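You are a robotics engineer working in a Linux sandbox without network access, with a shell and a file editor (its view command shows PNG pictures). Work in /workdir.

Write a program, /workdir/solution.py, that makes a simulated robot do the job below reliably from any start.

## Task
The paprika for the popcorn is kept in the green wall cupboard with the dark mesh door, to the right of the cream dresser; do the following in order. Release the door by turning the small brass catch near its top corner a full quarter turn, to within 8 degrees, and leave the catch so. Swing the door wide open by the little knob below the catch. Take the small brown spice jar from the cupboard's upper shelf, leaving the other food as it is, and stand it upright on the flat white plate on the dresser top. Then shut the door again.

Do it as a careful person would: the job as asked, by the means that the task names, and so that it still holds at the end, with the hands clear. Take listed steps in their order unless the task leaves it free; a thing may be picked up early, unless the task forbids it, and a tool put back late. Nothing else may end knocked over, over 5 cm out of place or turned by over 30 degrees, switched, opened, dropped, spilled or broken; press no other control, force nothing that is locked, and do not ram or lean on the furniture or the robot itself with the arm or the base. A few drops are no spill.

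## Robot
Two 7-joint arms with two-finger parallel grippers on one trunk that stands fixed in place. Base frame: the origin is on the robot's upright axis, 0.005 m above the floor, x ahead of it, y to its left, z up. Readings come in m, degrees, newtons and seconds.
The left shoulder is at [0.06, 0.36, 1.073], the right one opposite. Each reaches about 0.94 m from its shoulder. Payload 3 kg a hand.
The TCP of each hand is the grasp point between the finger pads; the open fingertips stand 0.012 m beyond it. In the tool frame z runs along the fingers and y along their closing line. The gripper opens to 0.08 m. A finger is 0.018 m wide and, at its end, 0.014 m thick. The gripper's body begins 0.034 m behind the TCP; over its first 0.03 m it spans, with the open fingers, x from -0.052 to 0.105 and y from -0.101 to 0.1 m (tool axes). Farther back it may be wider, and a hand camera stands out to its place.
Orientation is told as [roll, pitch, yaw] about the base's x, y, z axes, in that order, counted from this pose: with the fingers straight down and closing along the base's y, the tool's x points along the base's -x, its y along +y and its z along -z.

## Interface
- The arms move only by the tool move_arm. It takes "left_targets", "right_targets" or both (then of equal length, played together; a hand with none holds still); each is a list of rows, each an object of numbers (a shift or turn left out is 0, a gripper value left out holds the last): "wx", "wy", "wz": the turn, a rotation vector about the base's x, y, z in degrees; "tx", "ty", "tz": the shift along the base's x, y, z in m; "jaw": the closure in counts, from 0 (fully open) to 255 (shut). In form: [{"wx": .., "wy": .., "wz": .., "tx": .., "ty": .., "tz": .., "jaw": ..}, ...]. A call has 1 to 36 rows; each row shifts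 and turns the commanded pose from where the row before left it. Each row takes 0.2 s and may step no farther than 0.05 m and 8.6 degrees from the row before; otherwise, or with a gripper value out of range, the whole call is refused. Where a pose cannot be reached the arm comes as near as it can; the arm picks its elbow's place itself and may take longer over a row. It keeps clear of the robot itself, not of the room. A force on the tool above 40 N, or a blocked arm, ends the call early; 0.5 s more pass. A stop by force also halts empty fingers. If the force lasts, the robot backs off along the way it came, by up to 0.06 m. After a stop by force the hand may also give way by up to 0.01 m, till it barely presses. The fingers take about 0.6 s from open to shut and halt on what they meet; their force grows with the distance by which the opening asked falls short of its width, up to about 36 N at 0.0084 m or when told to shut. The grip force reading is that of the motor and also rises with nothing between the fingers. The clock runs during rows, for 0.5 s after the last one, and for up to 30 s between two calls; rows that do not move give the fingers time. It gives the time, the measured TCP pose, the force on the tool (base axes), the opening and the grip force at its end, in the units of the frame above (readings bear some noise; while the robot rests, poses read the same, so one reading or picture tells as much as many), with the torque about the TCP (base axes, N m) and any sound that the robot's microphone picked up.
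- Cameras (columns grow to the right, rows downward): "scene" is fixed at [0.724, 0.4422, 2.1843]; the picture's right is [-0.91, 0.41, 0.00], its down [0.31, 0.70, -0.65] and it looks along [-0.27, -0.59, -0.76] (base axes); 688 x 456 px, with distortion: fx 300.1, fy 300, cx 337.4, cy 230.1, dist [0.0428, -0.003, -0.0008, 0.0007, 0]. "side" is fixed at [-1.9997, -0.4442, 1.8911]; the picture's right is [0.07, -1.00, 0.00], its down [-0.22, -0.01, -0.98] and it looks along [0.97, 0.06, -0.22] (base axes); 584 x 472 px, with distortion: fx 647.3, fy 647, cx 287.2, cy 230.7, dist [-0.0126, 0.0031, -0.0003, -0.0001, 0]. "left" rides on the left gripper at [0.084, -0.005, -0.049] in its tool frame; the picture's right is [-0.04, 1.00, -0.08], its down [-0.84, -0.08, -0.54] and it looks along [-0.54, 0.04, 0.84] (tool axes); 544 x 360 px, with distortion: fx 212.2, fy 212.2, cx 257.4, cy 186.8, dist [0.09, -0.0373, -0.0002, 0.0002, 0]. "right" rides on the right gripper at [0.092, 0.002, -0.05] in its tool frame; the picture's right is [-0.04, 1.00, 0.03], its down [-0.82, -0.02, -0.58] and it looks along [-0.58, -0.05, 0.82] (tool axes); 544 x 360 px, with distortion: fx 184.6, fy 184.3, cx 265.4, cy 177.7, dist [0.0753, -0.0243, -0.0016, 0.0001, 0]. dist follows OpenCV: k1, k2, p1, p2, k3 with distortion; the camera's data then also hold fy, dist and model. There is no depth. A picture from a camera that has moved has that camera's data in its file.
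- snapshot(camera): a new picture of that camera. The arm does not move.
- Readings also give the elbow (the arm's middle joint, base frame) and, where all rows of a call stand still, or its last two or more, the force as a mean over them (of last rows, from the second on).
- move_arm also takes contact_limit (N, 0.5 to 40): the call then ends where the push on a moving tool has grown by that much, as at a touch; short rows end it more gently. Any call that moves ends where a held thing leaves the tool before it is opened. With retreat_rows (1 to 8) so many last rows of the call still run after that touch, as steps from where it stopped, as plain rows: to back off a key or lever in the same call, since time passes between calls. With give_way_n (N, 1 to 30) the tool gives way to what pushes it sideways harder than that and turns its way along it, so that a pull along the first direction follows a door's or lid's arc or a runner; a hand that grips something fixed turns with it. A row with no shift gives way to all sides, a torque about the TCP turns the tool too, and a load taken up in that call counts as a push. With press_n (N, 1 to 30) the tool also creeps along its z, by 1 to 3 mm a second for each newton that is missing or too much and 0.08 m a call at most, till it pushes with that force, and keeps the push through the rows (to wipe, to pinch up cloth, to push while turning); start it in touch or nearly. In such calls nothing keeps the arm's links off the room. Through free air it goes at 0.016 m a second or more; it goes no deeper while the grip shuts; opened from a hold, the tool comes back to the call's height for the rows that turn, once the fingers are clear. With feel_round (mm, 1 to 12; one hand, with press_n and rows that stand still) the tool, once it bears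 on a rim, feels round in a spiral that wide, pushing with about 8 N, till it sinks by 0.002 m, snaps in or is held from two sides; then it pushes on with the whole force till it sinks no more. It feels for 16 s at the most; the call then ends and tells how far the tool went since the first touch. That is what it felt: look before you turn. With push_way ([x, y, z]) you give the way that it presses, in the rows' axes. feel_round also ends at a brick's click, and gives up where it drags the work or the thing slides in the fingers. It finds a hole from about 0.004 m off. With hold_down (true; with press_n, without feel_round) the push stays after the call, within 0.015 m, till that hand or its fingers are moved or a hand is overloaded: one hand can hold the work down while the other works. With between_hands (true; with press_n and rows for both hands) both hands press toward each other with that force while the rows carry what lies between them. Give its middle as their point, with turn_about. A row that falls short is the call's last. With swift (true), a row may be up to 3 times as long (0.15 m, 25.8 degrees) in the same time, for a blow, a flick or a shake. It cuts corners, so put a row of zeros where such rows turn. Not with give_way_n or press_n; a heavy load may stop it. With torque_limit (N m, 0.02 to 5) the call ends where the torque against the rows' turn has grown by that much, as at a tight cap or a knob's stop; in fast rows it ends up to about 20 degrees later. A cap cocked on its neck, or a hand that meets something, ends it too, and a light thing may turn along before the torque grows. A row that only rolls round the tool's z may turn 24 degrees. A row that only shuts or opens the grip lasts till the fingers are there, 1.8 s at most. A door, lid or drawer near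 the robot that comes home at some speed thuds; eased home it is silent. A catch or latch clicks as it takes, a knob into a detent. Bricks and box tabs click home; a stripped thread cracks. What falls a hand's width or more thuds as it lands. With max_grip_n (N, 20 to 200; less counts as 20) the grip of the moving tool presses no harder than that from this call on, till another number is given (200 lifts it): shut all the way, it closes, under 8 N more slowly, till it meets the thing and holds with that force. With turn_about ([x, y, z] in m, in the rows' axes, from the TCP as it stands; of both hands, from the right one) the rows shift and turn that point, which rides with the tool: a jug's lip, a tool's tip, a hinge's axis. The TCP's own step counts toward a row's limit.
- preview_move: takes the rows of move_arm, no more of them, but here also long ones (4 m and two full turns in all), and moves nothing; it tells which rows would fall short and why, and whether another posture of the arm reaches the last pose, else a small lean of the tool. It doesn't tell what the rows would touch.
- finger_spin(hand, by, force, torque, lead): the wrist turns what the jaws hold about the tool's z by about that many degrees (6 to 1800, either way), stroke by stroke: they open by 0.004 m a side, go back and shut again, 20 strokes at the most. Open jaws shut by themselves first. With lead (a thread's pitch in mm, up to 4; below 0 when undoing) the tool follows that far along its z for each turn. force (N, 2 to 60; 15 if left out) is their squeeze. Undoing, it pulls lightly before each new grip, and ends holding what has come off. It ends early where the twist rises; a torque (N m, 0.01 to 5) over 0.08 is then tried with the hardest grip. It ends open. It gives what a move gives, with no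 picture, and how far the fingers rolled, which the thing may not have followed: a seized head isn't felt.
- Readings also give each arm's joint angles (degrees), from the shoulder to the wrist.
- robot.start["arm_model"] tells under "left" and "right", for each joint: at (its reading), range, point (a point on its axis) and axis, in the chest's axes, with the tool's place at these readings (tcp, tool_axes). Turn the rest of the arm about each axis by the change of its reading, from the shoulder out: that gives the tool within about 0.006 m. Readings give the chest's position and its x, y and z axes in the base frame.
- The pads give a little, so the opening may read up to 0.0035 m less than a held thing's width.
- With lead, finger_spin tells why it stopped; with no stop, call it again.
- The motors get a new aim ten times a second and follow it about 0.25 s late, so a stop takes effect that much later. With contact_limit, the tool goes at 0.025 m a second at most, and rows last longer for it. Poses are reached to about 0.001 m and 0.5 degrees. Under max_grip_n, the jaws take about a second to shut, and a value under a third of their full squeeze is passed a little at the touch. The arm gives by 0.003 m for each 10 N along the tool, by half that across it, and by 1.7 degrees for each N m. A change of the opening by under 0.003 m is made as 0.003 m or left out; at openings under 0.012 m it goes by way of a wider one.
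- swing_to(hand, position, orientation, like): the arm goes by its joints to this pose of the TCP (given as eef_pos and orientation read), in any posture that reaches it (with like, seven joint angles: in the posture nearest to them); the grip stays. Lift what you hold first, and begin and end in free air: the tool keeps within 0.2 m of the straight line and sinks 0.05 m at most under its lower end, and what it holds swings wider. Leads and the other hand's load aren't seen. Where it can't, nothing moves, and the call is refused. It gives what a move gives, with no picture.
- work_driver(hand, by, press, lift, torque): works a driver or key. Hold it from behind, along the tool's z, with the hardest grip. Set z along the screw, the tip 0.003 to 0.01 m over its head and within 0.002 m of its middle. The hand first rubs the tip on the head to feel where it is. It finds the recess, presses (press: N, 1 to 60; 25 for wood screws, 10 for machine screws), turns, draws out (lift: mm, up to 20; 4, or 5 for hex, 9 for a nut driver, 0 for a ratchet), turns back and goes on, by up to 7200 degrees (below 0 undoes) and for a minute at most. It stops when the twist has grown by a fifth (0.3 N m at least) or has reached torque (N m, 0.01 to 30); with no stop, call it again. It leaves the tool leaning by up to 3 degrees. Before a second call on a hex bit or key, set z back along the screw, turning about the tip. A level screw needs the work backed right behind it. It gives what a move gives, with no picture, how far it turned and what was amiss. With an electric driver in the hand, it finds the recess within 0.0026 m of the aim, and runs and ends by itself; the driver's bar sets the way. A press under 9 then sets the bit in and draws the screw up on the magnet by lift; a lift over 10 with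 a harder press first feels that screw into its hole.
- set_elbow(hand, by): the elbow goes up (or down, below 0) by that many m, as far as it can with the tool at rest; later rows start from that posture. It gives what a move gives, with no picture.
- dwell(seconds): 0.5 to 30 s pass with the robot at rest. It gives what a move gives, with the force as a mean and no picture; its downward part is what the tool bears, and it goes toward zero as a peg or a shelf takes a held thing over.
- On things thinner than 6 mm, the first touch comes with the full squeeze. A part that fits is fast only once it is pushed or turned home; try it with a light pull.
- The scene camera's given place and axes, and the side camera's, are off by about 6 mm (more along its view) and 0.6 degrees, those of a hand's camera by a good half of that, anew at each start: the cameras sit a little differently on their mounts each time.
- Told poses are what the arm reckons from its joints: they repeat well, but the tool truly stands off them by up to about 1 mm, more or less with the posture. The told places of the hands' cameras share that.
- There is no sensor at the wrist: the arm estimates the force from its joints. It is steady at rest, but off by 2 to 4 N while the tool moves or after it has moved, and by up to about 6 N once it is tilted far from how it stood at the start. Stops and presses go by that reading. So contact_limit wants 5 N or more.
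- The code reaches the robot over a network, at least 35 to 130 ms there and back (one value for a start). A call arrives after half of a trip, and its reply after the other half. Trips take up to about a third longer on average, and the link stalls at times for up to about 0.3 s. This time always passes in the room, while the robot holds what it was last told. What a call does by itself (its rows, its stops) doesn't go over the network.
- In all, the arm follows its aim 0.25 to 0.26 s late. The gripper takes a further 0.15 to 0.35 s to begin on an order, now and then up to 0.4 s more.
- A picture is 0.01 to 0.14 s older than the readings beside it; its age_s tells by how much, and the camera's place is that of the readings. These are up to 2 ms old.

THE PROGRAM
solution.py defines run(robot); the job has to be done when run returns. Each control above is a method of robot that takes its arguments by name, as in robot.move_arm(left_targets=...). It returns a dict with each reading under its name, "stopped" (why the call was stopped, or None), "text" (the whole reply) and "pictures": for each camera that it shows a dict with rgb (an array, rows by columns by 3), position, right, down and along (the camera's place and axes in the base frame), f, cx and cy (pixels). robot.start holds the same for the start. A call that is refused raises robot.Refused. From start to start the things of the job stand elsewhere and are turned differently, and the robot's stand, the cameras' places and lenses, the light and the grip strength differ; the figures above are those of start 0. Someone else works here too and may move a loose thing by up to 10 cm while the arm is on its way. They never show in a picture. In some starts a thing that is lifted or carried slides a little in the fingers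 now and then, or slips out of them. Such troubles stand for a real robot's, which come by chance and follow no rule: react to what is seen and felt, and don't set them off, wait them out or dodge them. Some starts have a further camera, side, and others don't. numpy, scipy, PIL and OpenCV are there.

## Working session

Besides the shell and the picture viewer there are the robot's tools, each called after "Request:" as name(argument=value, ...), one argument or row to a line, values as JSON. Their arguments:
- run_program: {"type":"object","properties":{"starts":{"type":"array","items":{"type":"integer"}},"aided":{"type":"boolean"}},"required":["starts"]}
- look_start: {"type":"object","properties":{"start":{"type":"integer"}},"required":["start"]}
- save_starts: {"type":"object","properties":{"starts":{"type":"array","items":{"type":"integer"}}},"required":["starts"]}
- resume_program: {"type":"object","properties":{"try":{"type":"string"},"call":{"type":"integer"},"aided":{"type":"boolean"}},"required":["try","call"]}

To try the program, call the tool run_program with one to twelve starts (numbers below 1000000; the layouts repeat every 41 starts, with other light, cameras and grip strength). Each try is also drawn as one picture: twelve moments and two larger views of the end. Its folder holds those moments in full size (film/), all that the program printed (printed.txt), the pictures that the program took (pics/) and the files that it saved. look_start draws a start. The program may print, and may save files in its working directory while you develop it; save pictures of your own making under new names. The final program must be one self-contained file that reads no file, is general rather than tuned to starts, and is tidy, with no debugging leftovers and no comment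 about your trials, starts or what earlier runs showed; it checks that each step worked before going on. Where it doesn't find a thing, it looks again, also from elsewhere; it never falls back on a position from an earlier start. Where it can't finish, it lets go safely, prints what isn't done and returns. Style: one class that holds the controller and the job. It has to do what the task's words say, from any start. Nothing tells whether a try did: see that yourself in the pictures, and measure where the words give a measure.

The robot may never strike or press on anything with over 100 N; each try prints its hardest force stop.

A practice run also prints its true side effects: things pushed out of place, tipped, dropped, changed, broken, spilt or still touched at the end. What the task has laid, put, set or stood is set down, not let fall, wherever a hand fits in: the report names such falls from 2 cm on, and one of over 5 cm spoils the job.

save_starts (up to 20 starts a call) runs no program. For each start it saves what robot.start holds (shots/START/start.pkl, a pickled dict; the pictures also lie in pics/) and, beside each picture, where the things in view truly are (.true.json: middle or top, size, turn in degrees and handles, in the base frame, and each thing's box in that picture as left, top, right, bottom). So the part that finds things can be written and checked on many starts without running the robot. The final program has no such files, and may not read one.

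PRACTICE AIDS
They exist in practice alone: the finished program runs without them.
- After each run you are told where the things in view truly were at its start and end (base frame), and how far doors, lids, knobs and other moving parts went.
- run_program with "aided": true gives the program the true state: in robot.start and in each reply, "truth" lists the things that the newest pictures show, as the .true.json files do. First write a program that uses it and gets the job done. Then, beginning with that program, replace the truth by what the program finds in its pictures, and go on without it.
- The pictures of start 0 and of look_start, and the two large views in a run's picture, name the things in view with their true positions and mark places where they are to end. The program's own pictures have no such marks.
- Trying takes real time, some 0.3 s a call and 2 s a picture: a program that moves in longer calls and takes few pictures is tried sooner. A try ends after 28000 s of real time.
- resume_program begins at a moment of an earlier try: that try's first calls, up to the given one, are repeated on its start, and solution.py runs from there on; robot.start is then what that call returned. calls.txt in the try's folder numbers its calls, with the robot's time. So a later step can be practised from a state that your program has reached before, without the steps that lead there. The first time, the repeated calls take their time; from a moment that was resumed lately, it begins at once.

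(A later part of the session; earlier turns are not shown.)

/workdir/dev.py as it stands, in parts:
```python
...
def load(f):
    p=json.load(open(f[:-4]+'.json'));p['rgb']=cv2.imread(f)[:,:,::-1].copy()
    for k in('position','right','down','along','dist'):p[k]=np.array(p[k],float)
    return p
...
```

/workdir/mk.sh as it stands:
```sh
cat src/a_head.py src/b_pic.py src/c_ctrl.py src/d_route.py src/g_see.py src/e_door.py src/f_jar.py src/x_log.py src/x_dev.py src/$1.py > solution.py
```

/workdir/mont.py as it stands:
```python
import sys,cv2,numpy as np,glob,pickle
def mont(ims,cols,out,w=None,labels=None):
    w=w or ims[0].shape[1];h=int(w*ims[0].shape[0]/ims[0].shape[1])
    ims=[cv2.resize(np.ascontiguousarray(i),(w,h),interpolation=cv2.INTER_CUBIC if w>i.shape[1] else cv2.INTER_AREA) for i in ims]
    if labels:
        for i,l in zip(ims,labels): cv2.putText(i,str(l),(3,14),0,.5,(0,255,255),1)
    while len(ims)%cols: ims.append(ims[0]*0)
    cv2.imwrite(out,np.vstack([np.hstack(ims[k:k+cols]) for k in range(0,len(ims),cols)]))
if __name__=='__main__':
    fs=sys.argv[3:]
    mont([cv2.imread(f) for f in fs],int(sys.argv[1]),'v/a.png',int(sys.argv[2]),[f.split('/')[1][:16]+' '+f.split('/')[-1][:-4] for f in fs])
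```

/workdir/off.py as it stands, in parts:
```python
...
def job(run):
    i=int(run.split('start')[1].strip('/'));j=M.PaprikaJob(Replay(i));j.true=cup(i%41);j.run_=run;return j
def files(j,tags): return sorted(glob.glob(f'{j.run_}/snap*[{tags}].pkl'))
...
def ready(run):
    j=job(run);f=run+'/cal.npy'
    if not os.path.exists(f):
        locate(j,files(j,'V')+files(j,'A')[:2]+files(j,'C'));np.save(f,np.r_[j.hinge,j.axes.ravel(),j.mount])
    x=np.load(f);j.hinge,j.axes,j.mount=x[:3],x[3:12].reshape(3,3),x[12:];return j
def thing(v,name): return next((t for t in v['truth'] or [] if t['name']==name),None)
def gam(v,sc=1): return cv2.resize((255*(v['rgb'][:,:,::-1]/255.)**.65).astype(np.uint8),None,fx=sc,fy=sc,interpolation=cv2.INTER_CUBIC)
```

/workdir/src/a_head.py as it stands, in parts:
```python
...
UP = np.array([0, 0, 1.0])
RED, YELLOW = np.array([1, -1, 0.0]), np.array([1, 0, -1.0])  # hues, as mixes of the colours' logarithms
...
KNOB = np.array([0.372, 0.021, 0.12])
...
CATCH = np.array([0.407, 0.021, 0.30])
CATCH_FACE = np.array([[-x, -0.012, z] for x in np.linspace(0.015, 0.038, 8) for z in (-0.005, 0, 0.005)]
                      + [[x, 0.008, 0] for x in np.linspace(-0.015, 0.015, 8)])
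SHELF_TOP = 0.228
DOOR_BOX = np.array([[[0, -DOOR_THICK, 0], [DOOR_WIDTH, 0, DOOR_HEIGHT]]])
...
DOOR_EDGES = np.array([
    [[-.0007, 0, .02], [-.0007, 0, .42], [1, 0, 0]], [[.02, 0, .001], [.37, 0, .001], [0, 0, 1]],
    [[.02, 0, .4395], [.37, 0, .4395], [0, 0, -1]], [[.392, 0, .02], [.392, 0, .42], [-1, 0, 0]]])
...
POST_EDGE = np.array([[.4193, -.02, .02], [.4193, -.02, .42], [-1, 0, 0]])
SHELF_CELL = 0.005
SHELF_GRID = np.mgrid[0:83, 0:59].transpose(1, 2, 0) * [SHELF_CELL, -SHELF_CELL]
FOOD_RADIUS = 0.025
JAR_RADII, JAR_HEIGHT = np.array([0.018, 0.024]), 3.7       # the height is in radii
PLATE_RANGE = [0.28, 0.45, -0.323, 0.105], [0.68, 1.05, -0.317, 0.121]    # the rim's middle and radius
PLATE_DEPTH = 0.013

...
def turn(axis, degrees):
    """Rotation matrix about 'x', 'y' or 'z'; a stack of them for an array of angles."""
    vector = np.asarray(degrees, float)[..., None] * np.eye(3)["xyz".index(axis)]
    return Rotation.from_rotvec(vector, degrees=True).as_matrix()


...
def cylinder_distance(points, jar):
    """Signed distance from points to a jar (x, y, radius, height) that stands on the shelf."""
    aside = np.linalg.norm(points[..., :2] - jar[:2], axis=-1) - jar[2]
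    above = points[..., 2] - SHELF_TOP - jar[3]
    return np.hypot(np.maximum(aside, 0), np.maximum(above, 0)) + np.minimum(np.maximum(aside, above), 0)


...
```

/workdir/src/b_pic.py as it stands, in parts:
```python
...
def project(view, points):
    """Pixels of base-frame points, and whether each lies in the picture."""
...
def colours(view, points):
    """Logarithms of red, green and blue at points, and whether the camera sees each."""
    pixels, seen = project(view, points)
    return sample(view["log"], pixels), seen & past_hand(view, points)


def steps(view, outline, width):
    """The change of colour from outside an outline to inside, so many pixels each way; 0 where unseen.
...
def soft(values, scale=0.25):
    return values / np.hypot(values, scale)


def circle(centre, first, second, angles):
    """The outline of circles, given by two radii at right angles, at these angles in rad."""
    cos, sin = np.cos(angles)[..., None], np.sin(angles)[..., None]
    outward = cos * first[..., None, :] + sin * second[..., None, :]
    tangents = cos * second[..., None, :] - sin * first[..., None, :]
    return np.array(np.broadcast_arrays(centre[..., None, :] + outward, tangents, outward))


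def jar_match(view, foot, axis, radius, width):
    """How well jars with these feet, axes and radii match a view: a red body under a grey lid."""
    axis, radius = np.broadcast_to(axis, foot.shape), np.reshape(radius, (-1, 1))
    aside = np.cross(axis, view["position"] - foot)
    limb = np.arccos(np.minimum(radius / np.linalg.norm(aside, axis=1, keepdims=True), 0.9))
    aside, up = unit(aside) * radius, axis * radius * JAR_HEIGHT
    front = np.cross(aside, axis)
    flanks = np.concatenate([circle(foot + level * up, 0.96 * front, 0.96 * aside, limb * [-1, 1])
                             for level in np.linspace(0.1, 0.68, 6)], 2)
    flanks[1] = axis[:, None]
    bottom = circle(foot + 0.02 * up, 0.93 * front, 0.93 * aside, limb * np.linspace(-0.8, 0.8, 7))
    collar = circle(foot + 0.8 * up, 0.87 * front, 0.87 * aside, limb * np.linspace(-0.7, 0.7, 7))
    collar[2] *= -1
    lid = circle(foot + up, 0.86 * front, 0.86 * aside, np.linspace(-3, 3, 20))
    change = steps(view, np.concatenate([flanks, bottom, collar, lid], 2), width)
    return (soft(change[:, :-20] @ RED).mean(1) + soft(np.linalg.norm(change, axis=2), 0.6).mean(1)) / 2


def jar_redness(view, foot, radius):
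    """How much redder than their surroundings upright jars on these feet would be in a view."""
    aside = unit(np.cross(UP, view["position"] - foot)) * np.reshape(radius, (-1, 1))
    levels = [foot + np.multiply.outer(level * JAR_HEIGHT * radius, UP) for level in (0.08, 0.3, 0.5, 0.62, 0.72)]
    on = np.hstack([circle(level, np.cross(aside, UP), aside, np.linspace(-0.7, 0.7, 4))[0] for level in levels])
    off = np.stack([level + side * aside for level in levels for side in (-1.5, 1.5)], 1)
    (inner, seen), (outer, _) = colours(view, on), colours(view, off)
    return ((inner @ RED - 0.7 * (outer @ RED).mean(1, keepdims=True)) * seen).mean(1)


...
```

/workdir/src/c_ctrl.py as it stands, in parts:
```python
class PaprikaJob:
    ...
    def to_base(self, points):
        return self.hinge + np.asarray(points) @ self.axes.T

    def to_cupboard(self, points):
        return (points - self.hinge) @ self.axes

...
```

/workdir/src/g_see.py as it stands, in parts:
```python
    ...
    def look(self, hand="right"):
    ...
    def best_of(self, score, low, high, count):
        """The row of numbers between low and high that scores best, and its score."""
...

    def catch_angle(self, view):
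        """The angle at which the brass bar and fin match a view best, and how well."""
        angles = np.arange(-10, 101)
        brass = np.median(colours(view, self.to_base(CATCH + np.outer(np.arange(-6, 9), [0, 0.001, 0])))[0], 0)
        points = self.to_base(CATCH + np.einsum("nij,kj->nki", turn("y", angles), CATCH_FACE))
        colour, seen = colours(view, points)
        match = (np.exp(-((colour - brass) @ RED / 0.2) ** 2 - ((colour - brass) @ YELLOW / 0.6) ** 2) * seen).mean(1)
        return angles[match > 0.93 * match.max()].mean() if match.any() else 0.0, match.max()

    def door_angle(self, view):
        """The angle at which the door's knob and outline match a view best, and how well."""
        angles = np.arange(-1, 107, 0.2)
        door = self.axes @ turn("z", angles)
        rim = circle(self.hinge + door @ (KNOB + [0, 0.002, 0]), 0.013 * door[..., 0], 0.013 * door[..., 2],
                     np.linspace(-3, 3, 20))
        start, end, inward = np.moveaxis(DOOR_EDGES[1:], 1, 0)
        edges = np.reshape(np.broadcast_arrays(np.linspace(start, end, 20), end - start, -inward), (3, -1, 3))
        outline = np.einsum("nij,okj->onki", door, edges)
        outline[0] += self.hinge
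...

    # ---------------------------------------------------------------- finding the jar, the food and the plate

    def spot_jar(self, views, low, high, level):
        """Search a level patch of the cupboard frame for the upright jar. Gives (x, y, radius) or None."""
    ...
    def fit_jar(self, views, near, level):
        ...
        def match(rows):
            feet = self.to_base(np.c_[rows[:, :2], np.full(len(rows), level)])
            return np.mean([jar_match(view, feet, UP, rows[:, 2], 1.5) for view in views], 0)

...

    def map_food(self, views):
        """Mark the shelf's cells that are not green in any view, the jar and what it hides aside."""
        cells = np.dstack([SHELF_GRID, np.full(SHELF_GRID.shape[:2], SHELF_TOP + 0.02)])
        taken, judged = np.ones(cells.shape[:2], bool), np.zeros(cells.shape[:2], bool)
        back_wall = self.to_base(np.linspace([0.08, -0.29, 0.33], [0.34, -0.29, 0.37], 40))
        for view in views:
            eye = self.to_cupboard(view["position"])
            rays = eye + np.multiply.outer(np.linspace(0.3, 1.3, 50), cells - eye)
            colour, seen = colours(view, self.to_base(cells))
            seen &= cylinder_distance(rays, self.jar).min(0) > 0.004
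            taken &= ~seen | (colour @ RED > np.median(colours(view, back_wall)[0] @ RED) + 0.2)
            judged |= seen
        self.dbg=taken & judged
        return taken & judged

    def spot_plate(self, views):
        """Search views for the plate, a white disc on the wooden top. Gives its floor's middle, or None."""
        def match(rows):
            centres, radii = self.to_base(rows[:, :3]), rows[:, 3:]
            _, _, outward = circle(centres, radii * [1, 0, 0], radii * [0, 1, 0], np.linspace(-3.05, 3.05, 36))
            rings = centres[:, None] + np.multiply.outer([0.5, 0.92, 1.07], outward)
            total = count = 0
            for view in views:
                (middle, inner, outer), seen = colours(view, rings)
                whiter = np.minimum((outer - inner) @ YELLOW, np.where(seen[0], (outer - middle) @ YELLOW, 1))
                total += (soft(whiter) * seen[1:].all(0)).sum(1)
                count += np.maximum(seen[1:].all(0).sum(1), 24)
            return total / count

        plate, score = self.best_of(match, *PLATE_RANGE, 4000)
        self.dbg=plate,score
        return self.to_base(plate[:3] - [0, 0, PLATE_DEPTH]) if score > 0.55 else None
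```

View /workdir/v/a.png

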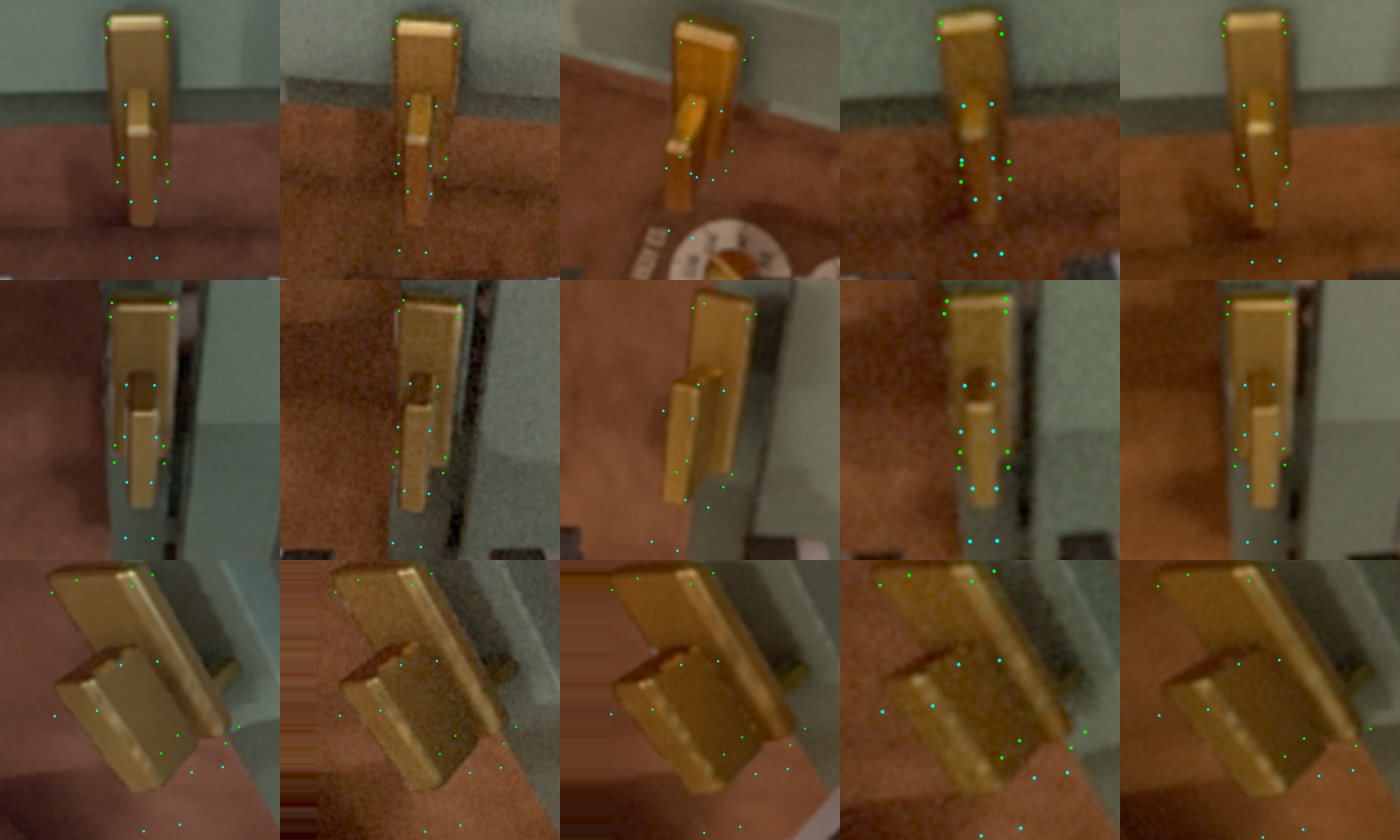

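```bash
cd /workdir && python - <<'E'
s=open('src/g_see.py').read()
a=s.index("    def catch_angle");b=s.index("    # ---------------------------------------------------------------- finding the jar")
s=s[:a]+'''    def catch_angle(self, view):
        """The angle at which both sides and the end of the brass bar show best in a view, and how well."""
        angles = np.arange(-10, 101)
        outline = straight_edges(CATCH_EDGES, self.to_base(CATCH), self.axes @ turn("y", angles))
        sides = soft(steps(view, outline, 5).std(2), 0.15).reshape(len(angles), 3, -1).mean(2)
        match = sides.prod(1) ** (1 / 3)
        return angles[match.argmax()], match.max()

    def door_angle(self, view):
        """The angle at which the door's knob and outline match a view best, and how well."""
        angles = np.arange(-1, 107, 0.2)
        door = self.axes @ turn("z", angles)
        rim = circle(self.hinge + door @ KNOB, 0.013 * door[..., 0], 0.013 * door[..., 2], np.linspace(-3, 3, 20))
        greener = soft(-steps(view, straight_edges(DOOR_EDGES[1:], self.hinge, door), 3) @ RED)
        match = soft(steps(view, rim, 3) @ YELLOW).mean(1) + greener.sum(1) / np.maximum((greener != 0).sum(1), 20)
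        return angles[match.argmax()], match.max() / 2

'''+s[b:]
a=s.index("    def map_food");b=s.index("    def spot_plate")
s=s[:a]+'''    def map_food(self, views):
        """Note the shelf's cells on which a ball as thick as a sausage shows no green in any view."""
        cells = np.dstack([SHELF_GRID, np.full(SHELF_GRID.shape[:2], SHELF_TOP)])
        points = cells + np.array([[0, 0, 0], [0, 0, .02], [-.014, 0, .02], [.014, 0, .02], [0, -.008, .032]])[:, None, None]
        taken, judged = np.ones(cells.shape[:2], bool), np.zeros(cells.shape[:2], bool)
        back_wall = self.to_base(np.linspace([0.08, -0.29, 0.33], [0.34, -0.29, 0.37], 40))
        for view in views:
            eye = self.to_cupboard(view["position"])
            rays = eye + np.multiply.outer(np.linspace(0.3, 1.4, 50), points - eye)
            colour, seen = colours({**view, "log": cv2.GaussianBlur(view["log"], (0, 0), 1.0)}, self.to_base(points))
            seen &= cylinder_distance(rays, self.jar).min(0) > 0.004
            taken &= (~seen | (colour @ RED > np.median(colours(view, back_wall)[0] @ RED) + 0.18)).all(0)
            judged |= seen.all(0)
        taken = ndimage.binary_opening(taken & judged, np.ones((3, 2)))
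        self.dbg=taken
        self.food = ndimage.distance_transform_edt(~taken) * SHELF_CELL if taken.any() else np.ones(taken.shape)

'''+s[b:]
open('src/g_see.py','w').write(s)
s=open('src/b_pic.py').read()
s=s.replace('''def circle(''','''def straight_edges(edges, origin, axes):
    """The outline of a part's straight edges, for each of many turns of the part."""
    start, end, inward = np.moveaxis(edges[:, :, None], 1, 0)
    local = np.broadcast_arrays(start + np.linspace(0, 1, 20)[:, None] * (end - start), end - start, -inward)
    points, tangents, outward = np.einsum("nij,okj->onki", axes, np.reshape(local, (3, -1, 3)))
    return origin + points, tangents, outward


def circle(''')
open('src/b_pic.py','w').write(s)
s=open('src/a_head.py').read()
a=s.index("CATCH_FACE");b=s.index("SHELF_TOP =");s=s[:a]+s[b:]
s=s.replace('''SHELF_CELL = ''','''CATCH_EDGES = np.array([
    [[-.022, -.014, .007], [-.04, -.014, .007], [0, 0, -1]], [[-.022, -.014, -.007], [-.04, -.014, -.007], [0, 0, 1]],
    [[-.043, -.017, -.005], [-.043, -.017, .005], [1, 0, 0]]])
SHELF_CELL = ''',1)
open('src/a_head.py','w').write(s)
E
sh mk.sh x_t5; export OMP_NUM_THREADS=1 OPENBLAS_NUM_THREADS=1; python p5.py '01[45]_start*' | grep catch
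cat > p7.py <<'E'
from off import *
import json
for i in range(20):
    j=job(f'start{i}');j.hinge,j.axes=j.true;j.robot.pic=j.robot.start['pictures']['left'];v=j.look('left');v['truth']=json.load(open(f'shots/{i}/pics/000_left.true.json'))['things']
    p=j.spot_plate([v]);print(i,j.dbg[0][3].round(3),j.dbg[1].round(2),((j.to_base(j.dbg[0][:3])-thing(v,'enamel plate')['centre'])*1000).round(),end=' | ')
print()
for run in sorted(glob.glob('runs/01[45]_start*')):
    j=ready(run);H=files(j,'H');P=files(j,'P')
    if len(P)<2: continue
    for vs in([view(j,H[1])],[view(j,P[1],'left')],[view(j,H[1]),view(j,P[1],'left')],[view(j,H[2])]):
        j.spot_plate(vs);print(j.dbg[1].round(2),((j.to_base(j.dbg[0][:3])-thing(vs[0],'enamel plate')['centre'])*1000).round(),end=' | ')
    print()
E
python p7.py
```

```text
014_start0 catch [[0.0, 0.94], [90.0, 0.9]] door [[-0.0, 0.65], [103.8, 0.9], [104.8, 0.92], [0.6, 0.65]]
014_start2 catch [[0.0, 0.96], [86.0, 0.91]] door [[-0.4, 0.77], [103.4, 0.93], [103.2, 0.8], [-0.0, 0.6]]
015_start1 catch [[-1.0, 0.97], [89.0, 0.96]] door [[-0.2, 0.73], [102.8, 0.67], [103.8, 0.94], [-0.4, 0.73]]
015_start13 catch [[3.0, 0.96], [90.0, 0.87]] door [[-0.6, 0.66], [104.6, 0.65], [104.2, 0.8], [-0.6, 0.66]]
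015_start19 catch [[-1.0, 0.97], [87.0, 0.88]] door [[-0.4, 0.69], [104.2, 0.85], [104.2, 0.86], [-0.0, 0.72]]
015_start3 catch [[-1.0, 0.96], [88.0, 0.88]] door [[-0.4, 0.67], [104.0, 0.79], [104.6, 0.58], [0.2, 0.67]]
015_start4 catch [[1.0, 0.97], [88.0, 0.95]] door [[-0.6, 0.77], [103.0, 0.77], [103.2, 0.75], [0.4, 0.75]]
015_start6 catch [[-2.0, 0.96], [88.0, 0.91]] door [[0.2, 0.66], [105.6, 0.91], [105.6, 0.89], [0.6, 0.62]]
015_start7 catch [[0.0, 0.98], [89.0, 0.92]] door [[0.2, 0.83], [104.2, 0.95], [104.0, 0.94], [0.8, 0.8]]
015_start9 catch [[-1.0, 0.97], [89.0, 0.96]] door [[0.4, 0.74], [104.2, 0.87], [105.0, 0.86], [-0.6, 0.75]]
0 0.117 0.89 [-1. -2. 10.] | 1 0.115 0.89 [-3.  2. 11.] | 2 0.117 0.94 [-0. -2. 10.] | 3 0.105 0.77 [  72. -433.    8.] | 4 0.114 0.89 [-5. 10. 11.] | 5 0.118 0.72 [ 1. -6.  8.] | 6 0.115 0.89 [-5.  8. 12.] | 7 0.116 0.9 [-1. -4. 12.] | 8 0.105 0.91 [  67. -335.    7.] | 9 0.115 0.91 [ 2. -2.  7.] | 10 0.116 0.67 [ 5. -2. 10.] | 11 0.115 0.9 [-2.  7. 10.] | 12 0.116 0.93 [ 5.  1. 11.] | 13 0.115 0.92 [-4.  9. 11.] | 14 0.116 0.89 [ 0. 10. 13.] | 15 0.116 0.82 [-5.  1. 10.] | 16 0.115 0.89 [-4.  1. 13.] | 17 0.115 0.92 [-2.  4. 11.] | 18 0.114 0.94 [-2. 12. 12.] | 19 0.119 0.8 [-1.  3.  8.] | 
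0.41 [ 8. -7. 13.] | 0.66 [-2. -0.  7.] | 0.52 [-3.  2. 11.] | 0.55 [-1. -5. 11.] | 
0.59 [17.  3. 11.] | 0.52 [-7.  7.  7.] | 0.5 [-5.  3. 12.] | 0.73 [ 9.  1. 10.] | 
0.46 [ 109. -412.    6.] | 0.65 [-3.  6.  6.] | 0.44 [0. 3. 6.] | 0.7 [16. -3.  6.] | 
0.49 [-2. -8. 11.] | 0.63 [-3.  1.  9.] | 0.56 [-3. -5.  7.] | 0.5 [ 0. -6. 12.] | 
0.57 [15. -6. 12.] | 0.67 [  52. -412.    7.] | 0.57 [  48. -417.    7.] | 0.68 [13. -3.  9.] | 
```

View /workdir/v/a.png

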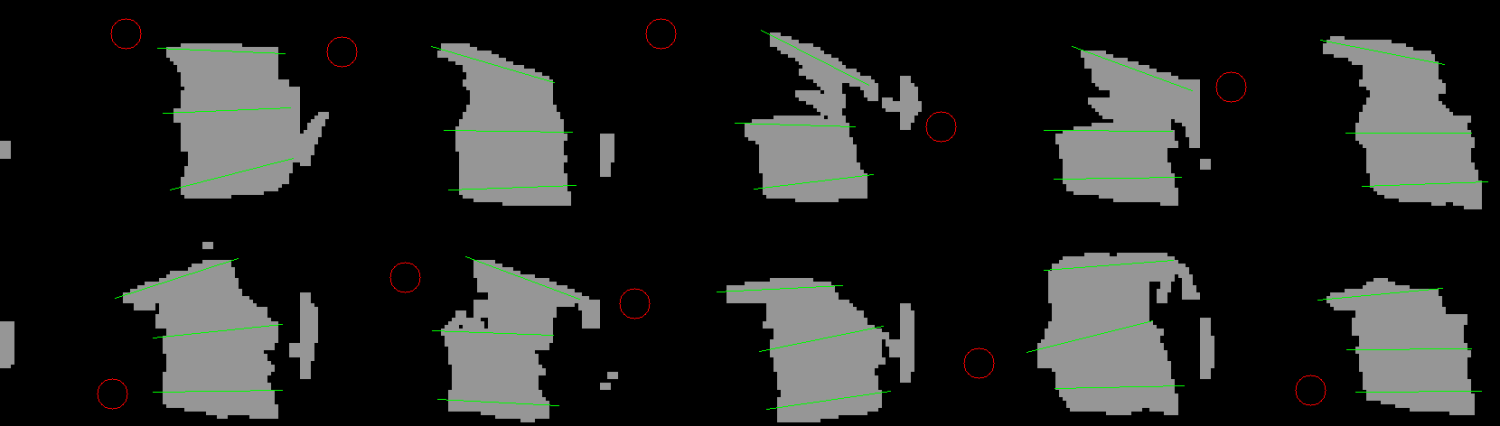

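```bash
cd /workdir && python - <<'E'
s=open('src/g_see.py').read()
a=s.index("    def spot_plate")
s=s[:a]+'''    def fit_held_jar(self, view):
        """The foot and axis, in the tool frame, with which the held jar matches a view best, and how well."""
        def seats(rows):
            axis = Rotation.from_rotvec(rows[:, 3:] @ np.eye(3)[1:], degrees=True).apply(self.held[1])
            return rows[:, :1] * [0, 1, 0] + rows[:, 1:2] * np.cross(axis, [0, 1, 0]) - rows[:, 2:3] * axis, axis

        def match(rows):
            foot, axis = seats(rows)
            return (jar_match(view, position + foot @ rotation.T, axis @ rotation.T, self.jar_size[0], 2.0)
                    - 3e-5 * (rows[:, 3:] ** 2).sum(1))

        position, rotation, _ = view["hand"]
        best, score = self.best_of(match, [-.002, -.012, .02, -30, -12], [.002, .014, .075, 30, 12], 12000)
        foot, axis = seats(best[None])
        return foot[0], axis[0], score

    def spot_plate(self, views):
        """Search views for the plate, a white disc on the wooden top. Gives its floor's middle, or None."""
        def match(rows):
            radii = rows[:, 3:]
            rim, _, outward = circle(self.to_base(rows[:, :3]), radii * [1, 0, 0], radii * [0, 1, 0],
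                                     np.linspace(-3.05, 3.05, 36))
            total = count = 0
            for view in views:
                (middle, inner, outer), seen = colours(view, rim + np.multiply.outer([-0.2, -0.06, 0.04], outward))
                whiter = outer @ YELLOW - np.maximum(inner @ YELLOW, middle @ YELLOW)
                total += (soft(whiter) * seen.all(0)).sum(1)
                count += np.maximum(seen.all(0).sum(1), 24)
            return total / count

        plate, score = self.best_of(match, *PLATE_RANGE, 4000)
        self.dbg=plate,score
        return self.to_base(plate[:3] - [0, 0, PLATE_DEPTH]) if score > 0.35 else None
'''
s=s.replace("taken, judged = np.ones(cells.shape[:2], bool), np.zeros","taken, judged = np.abs(cells[..., 0] - 0.208) < 0.172, np.zeros")
open('src/g_see.py','w').write(s)
s=open('src/a_head.py').read()
s=s.replace("[0.28, 0.45, -0.323, 0.105], [0.68, 1.05, -0.317, 0.121]","[0.28, 0.66, -0.323, 0.108], [0.68, 1.05, -0.317, 0.119]").replace("FOOD_RADIUS = 0.025","FOOD_RADIUS = 0.023")
open('src/a_head.py','w').write(s)
E
sh mk.sh x_t5; export OMP_NUM_THREADS=1 OPENBLAS_NUM_THREADS=1; python p7.py | tail -5
cat > p8.py <<'E'
from off import *
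for run in sorted(glob.glob('runs/'+sys.argv[1])):
    j=ready(run);H=files(j,'H')
    if not H: continue
    v=view(j,H[0]);t=thing(v,'spice jar');j.jar_size=t['size'][0]/2,t['size'][2];j.held=None,v['hand'][1][2];print(run[5:],end=' ')
    for f in H[:4]:
        v=view(j,f);t=thing(v,'spice jar');foot,ax,sc=j.fit_held_jar(v);P,R,_=v['hand']
        print(sc.round(2),((P+R@(foot+ax*j.jar_size[1]/2)-t['centre'])*1000).round(),'tilt',np.degrees(np.arccos((R@ax)[2])).round(),t.get('tilt'),end=' | ')
    E=files(j,'E')
    if E:
        v=view(j,E[0]);c=j.to_cupboard(np.array(thing(v,'spice jar')['centre']));a=j.spot_jar([v],c[:2]-.07,c[:2]+.07,-.333);print(np.round(j.dbg,2),a is not None and ((a[:2]-c[:2])*1000).round(),(c[2]-j.jar_size[1]/2).round(4),end='')
    print()
E
python p8.py '01[45]_start*'
```

```text
0.31 [ 2. -2. 11.] | 0.64 [-4.  1. 11.] | 0.48 [-3. -0. 10.] | 0.51 [ 9. -7.  8.] | 
0.59 [ 7. -1.  9.] | 0.58 [-6. -2. 12.] | 0.55 [-5. -2. 10.] | 0.66 [10.  1.  7.] | 
0.44 [ 4. -4.  8.] | 0.62 [-5.  6. 10.] | 0.53 [-2.  2.  6.] | 0.58 [ 8. -7. 11.] | 
0.46 [  7. -11.   7.] | 0.62 [-5.  3. 12.] | 0.54 [-3. -2.  7.] | 0.54 [ 3. -1.  9.] | 
0.51 [-1.  0.  7.] | 0.55 [-4. -4. 11.] | 0.53 [-3. -3.  9.] | 0.63 [ 6. -2.  8.] | 
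014_start0 0.45 [ 2. -2. 25.] tilt 4.0 0 | 0.66 [ 3. -2.  1.] tilt 3.0 8 | 0.6 [20.  2.  3.] tilt 27.0 8 | 0.57 [19.  1.  4.] tilt 27.0 8 | [0.5 0.7] [-0. -0.] -0.3356
014_start2 0.51 [-12.  -3.  -1.] tilt 24.0 1 | 0.64 [15.  1.  4.] tilt 20.0 10 | 0.63 [15.  2.  4.] tilt 20.0 10 | 0.61 [16.  0.  4.] tilt 20.0 10 | [0.55 0.75] [-0. -1.] -0.3361
015_start1 0.52 [-12. -10.   6.] tilt 30.0 0 | 
015_start4 0.72 [ 3. -1.  1.] tilt 7.0 0 | 0.73 [ 1. -2.  3.] tilt 3.0 2 | 0.65 [13.  2.  6.] tilt 23.0 2 | 0.6 [13. -3.  6.] tilt 23.0 2 | [0.66 0.82] [0. 1.] -0.3353
015_start6 0.81 [0. 1. 5.] tilt 10.0 5 | 0.79 [-1. -0.  5.] tilt 10.0 5 | 0.77 [-0.  0.  4.] tilt 10.0 5 | 0.73 [-0.  1.  3.] tilt 10.0 5 | [0.52 0.73] [-3. -1.] -0.3363
015_start7 0.63 [-2.  0. 23.] tilt 3.0 0 | 0.6 [10.  2.  3.] tilt 23.0 6 | 0.59 [11. -0.  2.] tilt 23.0 6 | 0.54 [12. -1.  4.] tilt 23.0 6 | [0.42 0.66] [0. 0.] -0.3364
```

```bash
cd /workdir && python - <<'E'
s=open('src/b_pic.py').read()
s=s.replace('''def jar_match(view, foot, axis, radius, width):
    """How well jars with these feet, axes and radii match a view: a red body under a grey lid."""
''','''def jar_outlines(view, foot, axis, radius):
    """For jars with these feet, axes and radii: the outlines of the body, the lid's lower edge and its top."""
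''')
a=s.index("    change = steps(view, np.concatenate([flanks");b=s.index("def jar_redness")
s=s[:a]+'''    return np.concatenate([flanks, bottom], 2), collar, lid


def jar_match(view, foot, radius):
    """How well upright jars on these feet match a view: a red body under a grey lid."""
    body, collar, lid = (steps(view, outline, 1.5) for outline in jar_outlines(view, foot, UP, radius))
    redder = soft(np.hstack([body, collar]) @ RED)
    return (redder.mean(1) + soft(np.linalg.norm(np.hstack([body, collar, lid]), axis=2), 0.6).mean(1)) / 2


'''+s[b:]
open('src/b_pic.py','w').write(s)
s=open('src/g_see.py').read()
s=s.replace("jar_match(view, feet, UP, rows[:, 2], 1.5)","jar_match(view, feet, rows[:, 2])")
a=s.index("    def fit_held_jar");b=s.index("    def spot_plate")
s=s[:a]+'''    def fit_held_jar(self, view):
        """How the jar has slid and swung between the pads, by its lid. Gives its foot, its axis and the match."""
        def seats(rows):
            axis = Rotation.from_rotvec(rows[:, 2:] @ np.eye(3)[1:], degrees=True).apply(self.held[1])
            return (ahead + rows[:, :1]) * np.cross(axis, [0, 1, 0]) - rows[:, 1:2] * axis, axis

        def match(rows):
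            foot, axis = seats(rows)
            _, _, lid = jar_outlines(view, position + foot @ rotation.T, axis @ rotation.T, self.jar_size[0])
            contrast = soft(np.linalg.norm(steps(view, lid, 2), axis=2), 1.0).mean(1)
            return contrast - 0.1 * ((rows / [0.005, 1, 60, 30]) ** 2).sum(1)

        position, rotation, _ = view["hand"]
        ahead = self.held[0] @ np.cross(self.held[1], [0, 1, 0])
        best, score = self.best_of(match, [-0.006, 0.02, -30, -18], [0.006, 0.075, 30, 18], 12000)
        foot, axis = seats(best[None])
        return foot[0], axis[0], score

'''+s[b:]
open('src/g_see.py','w').write(s)
s=open('src/a_head.py').read()
s=s.replace("PLATE_DEPTH = 0.013","PLATE_DEPTH = 0.016")
open('src/a_head.py','w').write(s)
s=open('p8.py').read()
s=s.replace("j.held=None,v['hand'][1][2]","P,R,_=v['hand'];j.held=(t['centre']-P-UP*j.jar_size[1]/2)@R,R[2]")
open('p8.py','w').write(s)
E
sh mk.sh x_t5; export OMP_NUM_THREADS=1 OPENBLAS_NUM_THREADS=1; python p8.py '01[45]_start*'
```

```text
014_start0 0.7 [-1.  1.  2.] tilt 2.0 0 | 0.82 [2. 1. 1.] tilt 1.0 8 | 0.82 [3. 1. 1.] tilt 0.0 8 | 0.8 [-1. -0.  1.] tilt 8.0 8 | [0.5 0.7] [-0. -0.] -0.3356
014_start2 0.65 [-1. -0. -0.] tilt 1.0 1 | 0.87 [6. 1. 3.] tilt 8.0 10 | 0.84 [7. 1. 3.] tilt 7.0 10 | 0.76 [5. 1. 1.] tilt 9.0 10 | [0.55 0.75] [-0. -1.] -0.3361
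015_start1 0.67 [1. 0. 1.] tilt 1.0 0 | 
015_start4 0.69 [0. 1. 4.] tilt 3.0 0 | 0.89 [ 2. -1.  5.] tilt 2.0 2 | 0.87 [-1. -0.  4.] tilt 7.0 2 | 0.8 [-2.  0.  3.] tilt 7.0 2 | [0.66 0.82] [0. 1.] -0.3353
015_start6 0.63 [-2.  1.  5.] tilt 11.0 5 | 0.75 [-0. -2.  4.] tilt 8.0 5 | 0.82 [ 1. -1.  4.] tilt 9.0 5 | 0.76 [ 2. -2.  3.] tilt 10.0 5 | [0.52 0.73] [-3. -1.] -0.3363
015_start7 0.66 [-0. -2.  3.] tilt 6.0 0 | 0.83 [1. 0. 3.] tilt 7.0 6 | 0.8 [1. 1. 3.] tilt 8.0 6 | 0.7 [-2. -0.  2.] tilt 8.0 6 | [0.42 0.66] [0. 0.] -0.3364
```

```bash
cd /workdir && python - <<'E'
s=open('src/g_see.py').read()
s=s.replace('''            _, _, lid = jar_outlines(view, position + foot @ rotation.T, axis @ rotation.T, self.jar_size[0])
            contrast = soft(np.linalg.norm(steps(view, lid, 2), axis=2), 1.0).mean(1)
            return contrast - 0.1 * ((rows / [0.005, 1, 60, 30]) ** 2).sum(1)
''','''            _, collar, lid = jar_outlines(view, position + foot @ rotation.T, axis @ rotation.T, self.jar_size[0])
            contrast = soft(np.linalg.norm(steps(view, lid, 1.5), axis=2), 1.0).mean(1)
            redder = soft(steps(view, collar, 1.5) @ RED).mean(1)
            return 0.7 * contrast + 0.3 * redder - 0.1 * ((rows / [0.008, 1, 60, 30]) ** 2).sum(1)
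''').replace("[-0.006, 0.02, -30, -18], [0.006,","[-0.008, 0.02, -30, -18], [0.008,")
open('src/g_see.py','w').write(s)
E
export OMP_NUM_THREADS=1 OPENBLAS_NUM_THREADS=1; sh mk.sh x_t5; python p8.py '01[45]_start*' | cut -c1-150; sed -i 's/0.86 \* front, 0.86 \* aside/0.885 * front, 0.885 * aside/; s/0.87 \* front, 0.87 \* aside/0.89 * front, 0.89 * aside/' src/b_pic.py;  sh mk.sh x_t5; python p8.py '01[45]_start*' | cut -c1-150;  python p5.py '01[45]_start*' | grep -v catch
```

```text
014_start0 0.5 [-1.  2.  1.] tilt 4.0 0 | 0.84 [3. 1. 1.] tilt 1.0 8 | 0.83 [4. 1. 0.] tilt 2.0 8 | 0.78 [ 4. -0.  1.] tilt 2.0 8 | [0.5 0.7] [-0. -0.
014_start2 0.46 [-1. -0.  0.] tilt 2.0 1 | 0.73 [4. 0. 3.] tilt 6.0 10 | 0.7 [4. 1. 4.] tilt 7.0 10 | 0.58 [ 2. -0.  4.] tilt 8.0 10 | [0.55 0.75] [-0
015_start1 0.6 [2. 1. 4.] tilt 3.0 0 | 
015_start4 0.54 [ 0. -4.  2.] tilt 5.0 0 | 0.73 [ 4. -2.  5.] tilt 5.0 2 | 0.62 [ 0. -0.  3.] tilt 4.0 2 | 0.63 [-0.  0.  3.] tilt 6.0 2 | [0.66 0.82]
015_start6 0.69 [-2.  1.  5.] tilt 11.0 5 | 0.74 [ 2. -3.  4.] tilt 11.0 5 | 0.8 [ 3. -2.  4.] tilt 12.0 5 | 0.74 [ 2. -2.  4.] tilt 10.0 5 | [0.52 0.
015_start7 0.63 [-0. -3.  4.] tilt 9.0 0 | 0.56 [1. 0. 4.] tilt 8.0 6 | 0.52 [2. 0. 4.] tilt 10.0 6 | 0.48 [ 2. -1.  5.] tilt 8.0 6 | [0.42 0.66] [0. 
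014_start0 0.5 [-1.  1. -1.] tilt 4.0 0 | 0.84 [ 3.  1. -1.] tilt 1.0 8 | 0.83 [ 4.  1. -2.] tilt 1.0 8 | 0.78 [ 4. -0. -1.] tilt 2.0 8 | [0.5  0.69] 
014_start2 0.46 [-0.  0. -1.] tilt 1.0 1 | 0.73 [4. 1. 1.] tilt 7.0 10 | 0.7 [4. 1. 2.] tilt 7.0 10 | 0.59 [ 2. -0.  1.] tilt 9.0 10 | [0.55 0.75] [ 0
015_start1 0.56 [2. 2. 3.] tilt 3.0 0 | 
015_start4 0.54 [ 1. -4. -0.] tilt 5.0 0 | 0.73 [ 4. -2.  3.] tilt 5.0 2 | 0.64 [ 5. -1.  3.] tilt 6.0 2 | 0.63 [-0.  0.  0.] tilt 6.0 2 | [0.66 0.82]
015_start6 0.67 [-4.  1.  3.] tilt 12.0 5 | 0.73 [ 3. -3.  2.] tilt 10.0 5 | 0.79 [ 4. -2.  2.] tilt 11.0 5 | 0.75 [ 1. -2.  0.] tilt 5.0 5 | [0.52 0.
015_start7 0.62 [-1. -2.  2.] tilt 6.0 0 | 0.56 [1. 0. 1.] tilt 7.0 6 | 0.52 [3. 1. 1.] tilt 9.0 6 | 0.48 [-2. -0. -0.] tilt 8.0 6 | [0.42 0.65] [1. 0
    [0.96 0.75] [-0.3  1.3  0.2] 0.3 [0.2 0.5 0.1] 0.79 [ 0.5 -0.1  0. ] 0.78 [ 0.8 -2.6 -0.8] 0.35
    [0.74 0.77] [-0.4 -2.  -0.3] 0.3 [0.2 1.5 0.1] 0.8 [0.3 0.4 0. ] 0.79 [1.  1.6 0.2] 0.23
    [1.02 0.76] [-1.3  4.7  0.6] 0.3 [0.4 3.1 0.6] 0.85 [0.7 2.  0.5] 0.82 [ 1.1 -0.2  2. ] 0.36
    [0.92 0.77] [-1.4 -2.8 -0. ] 0.3
    [0.51 0.71] [-0.2  0.1 -0.7] 0.3 [ 1.3 -0.3 -0.2] 0.72 [ 7.3 -9.   2.1] 0.21
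    [0.96 0.82] [-1.2 -4.4  0.1] 0.3
    [1.2  0.83] [ 0.8 -3.6  0.3] 0.3 [-0.  -2.4  0.2] 0.88 [ 0.2 -2.2  0. ] 0.77 [-2.5  1.1 -2.5] 0.5
    [0.64 0.7 ] [-2.5 -0.5 -0.1] 0.3 [-0.7 -1.2  0. ] 0.69 [-0.9  1.4  0.3] 0.67 [0.2 1.4 0.3] 0.71
    [0.62 0.75] [0.1 5.6 1. ] 0.3 [0.7 1.2 0.3] 0.83 [-0.2  0.7  0.5] 0.76 [-0.9  0.1  0.3] 0.51
    [0.88 0.81] [-0.  -1.7 -0. ] 0.3
[0.173, 0.042, 0.042]
```

```bash
cd /workdir && cat > p9.py <<'E'
from off import *
from mont import mont
ims=[]
for run in sorted(glob.glob('runs/'+sys.argv[1])):
    j=ready(run);H=files(j,'H')
    if len(H)<2: continue
    v=view(j,H[0]);t=thing(v,'spice jar');j.jar_size=t['size'][0]/2,t['size'][2];P,R,_=v['hand'];j.held=(t['centre']-P-UP*j.jar_size[1]/2)@R,R[2]
    v=view(j,H[1]);foot,ax,s=j.fit_held_jar(v);P,R,_=v['hand'];sc=5;im=gam(v,sc)
    for o in jar_outlines(v,(P+R@foot)[None],R@ax,j.jar_size[0]):
        for p in project(v,o[0,0])[0]: cv2.circle(im,tuple(((p+.5)*sc).astype(int).tolist()),3,(0,255,0),-1)
    u,w=(project(v,(P+R@(foot+ax*.06))[None])[0][0]+.5)*sc;r=int(sc*v['f']*.45);ims.append(cv2.getRectSubPix(im,(2*r,2*r),(float(u),float(w))))
mont(ims,5,'v/a.png',330)
E
python p9.py '01[45]_start*'
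```

```text
(no output)
```

View /workdir/v/a.png

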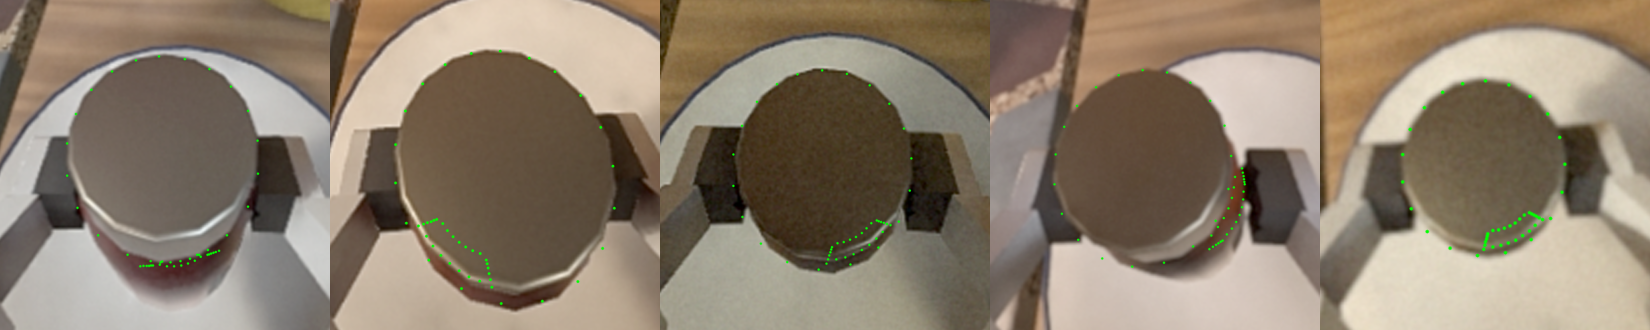

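```bash
cd /workdir && python - <<'E'
s=open('src/g_see.py').read()
a=s.index("            _, collar, lid = jar_outlines");b=s.index("        position, rotation, _ = view[\"hand\"]\n        ahead")
s=s[:a]+'''            rim, _, outward = jar_outlines(view, position + foot @ rotation.T, axis @ rotation.T, self.jar_size[0])[2]
            (top, *sides), _ = colours(view, rim + np.multiply.outer([-0.3, -0.14, -0.06, 0.02], outward))
            deep, inner, outer = soft(np.linalg.norm(sides - top, axis=-1), 0.4)
            return (outer - np.maximum(deep, inner)).mean(1) - 0.1 * ((rows / [0.006, 1, 60, 30]) ** 2).sum(1)

'''+s[b:]
open('src/g_see.py','w').write(s)
E
export OMP_NUM_THREADS=1 OPENBLAS_NUM_THREADS=1; sh mk.sh x_t5; python p8.py '01[45]_start*' | cut -c1-150
```

```text
014_start0 0.49 [-0. -2. -2.] tilt 3.0 0 | 0.75 [ 0.  1. -3.] tilt 9.0 8 | 0.73 [ 1.  1. -4.] tilt 8.0 8 | 0.72 [ 1.  0. -3.] tilt 8.0 8 | [0.5  0.69]
014_start2 0.5 [-1. -0. -2.] tilt 2.0 1 | 0.71 [ 5.  2. -3.] tilt 8.0 10 | 0.7 [ 2.  1. -0.] tilt 10.0 10 | 0.7 [2. 0. 0.] tilt 10.0 10 | [0.55 0.75] 
015_start1 0.45 [-1. -1. -1.] tilt 4.0 0 | 
015_start4 0.33 [ 0.  1. -1.] tilt 3.0 0 | 0.56 [-3. -1.  2.] tilt 10.0 2 | 0.64 [-2. -0.  1.] tilt 8.0 2 | 0.62 [ 1. -0.  1.] tilt 4.0 2 | [0.66 0.82
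015_start6 0.53 [-2.  2. -1.] tilt 3.0 5 | 0.65 [-0. -3. -0.] tilt 2.0 5 | 0.67 [ 1. -2. -1.] tilt 3.0 5 | 0.63 [ 1. -2. -2.] tilt 3.0 5 | [0.52 0.72]
015_start7 0.31 [-1.  1.  3.] tilt 4.0 0 | 0.54 [-0.  2. -4.] tilt 8.0 6 | 0.54 [-5.  2. -1.] tilt 12.0 6 | 0.49 [ 5. -0. -5.] tilt 7.0 6 | [0.42 0.65
```

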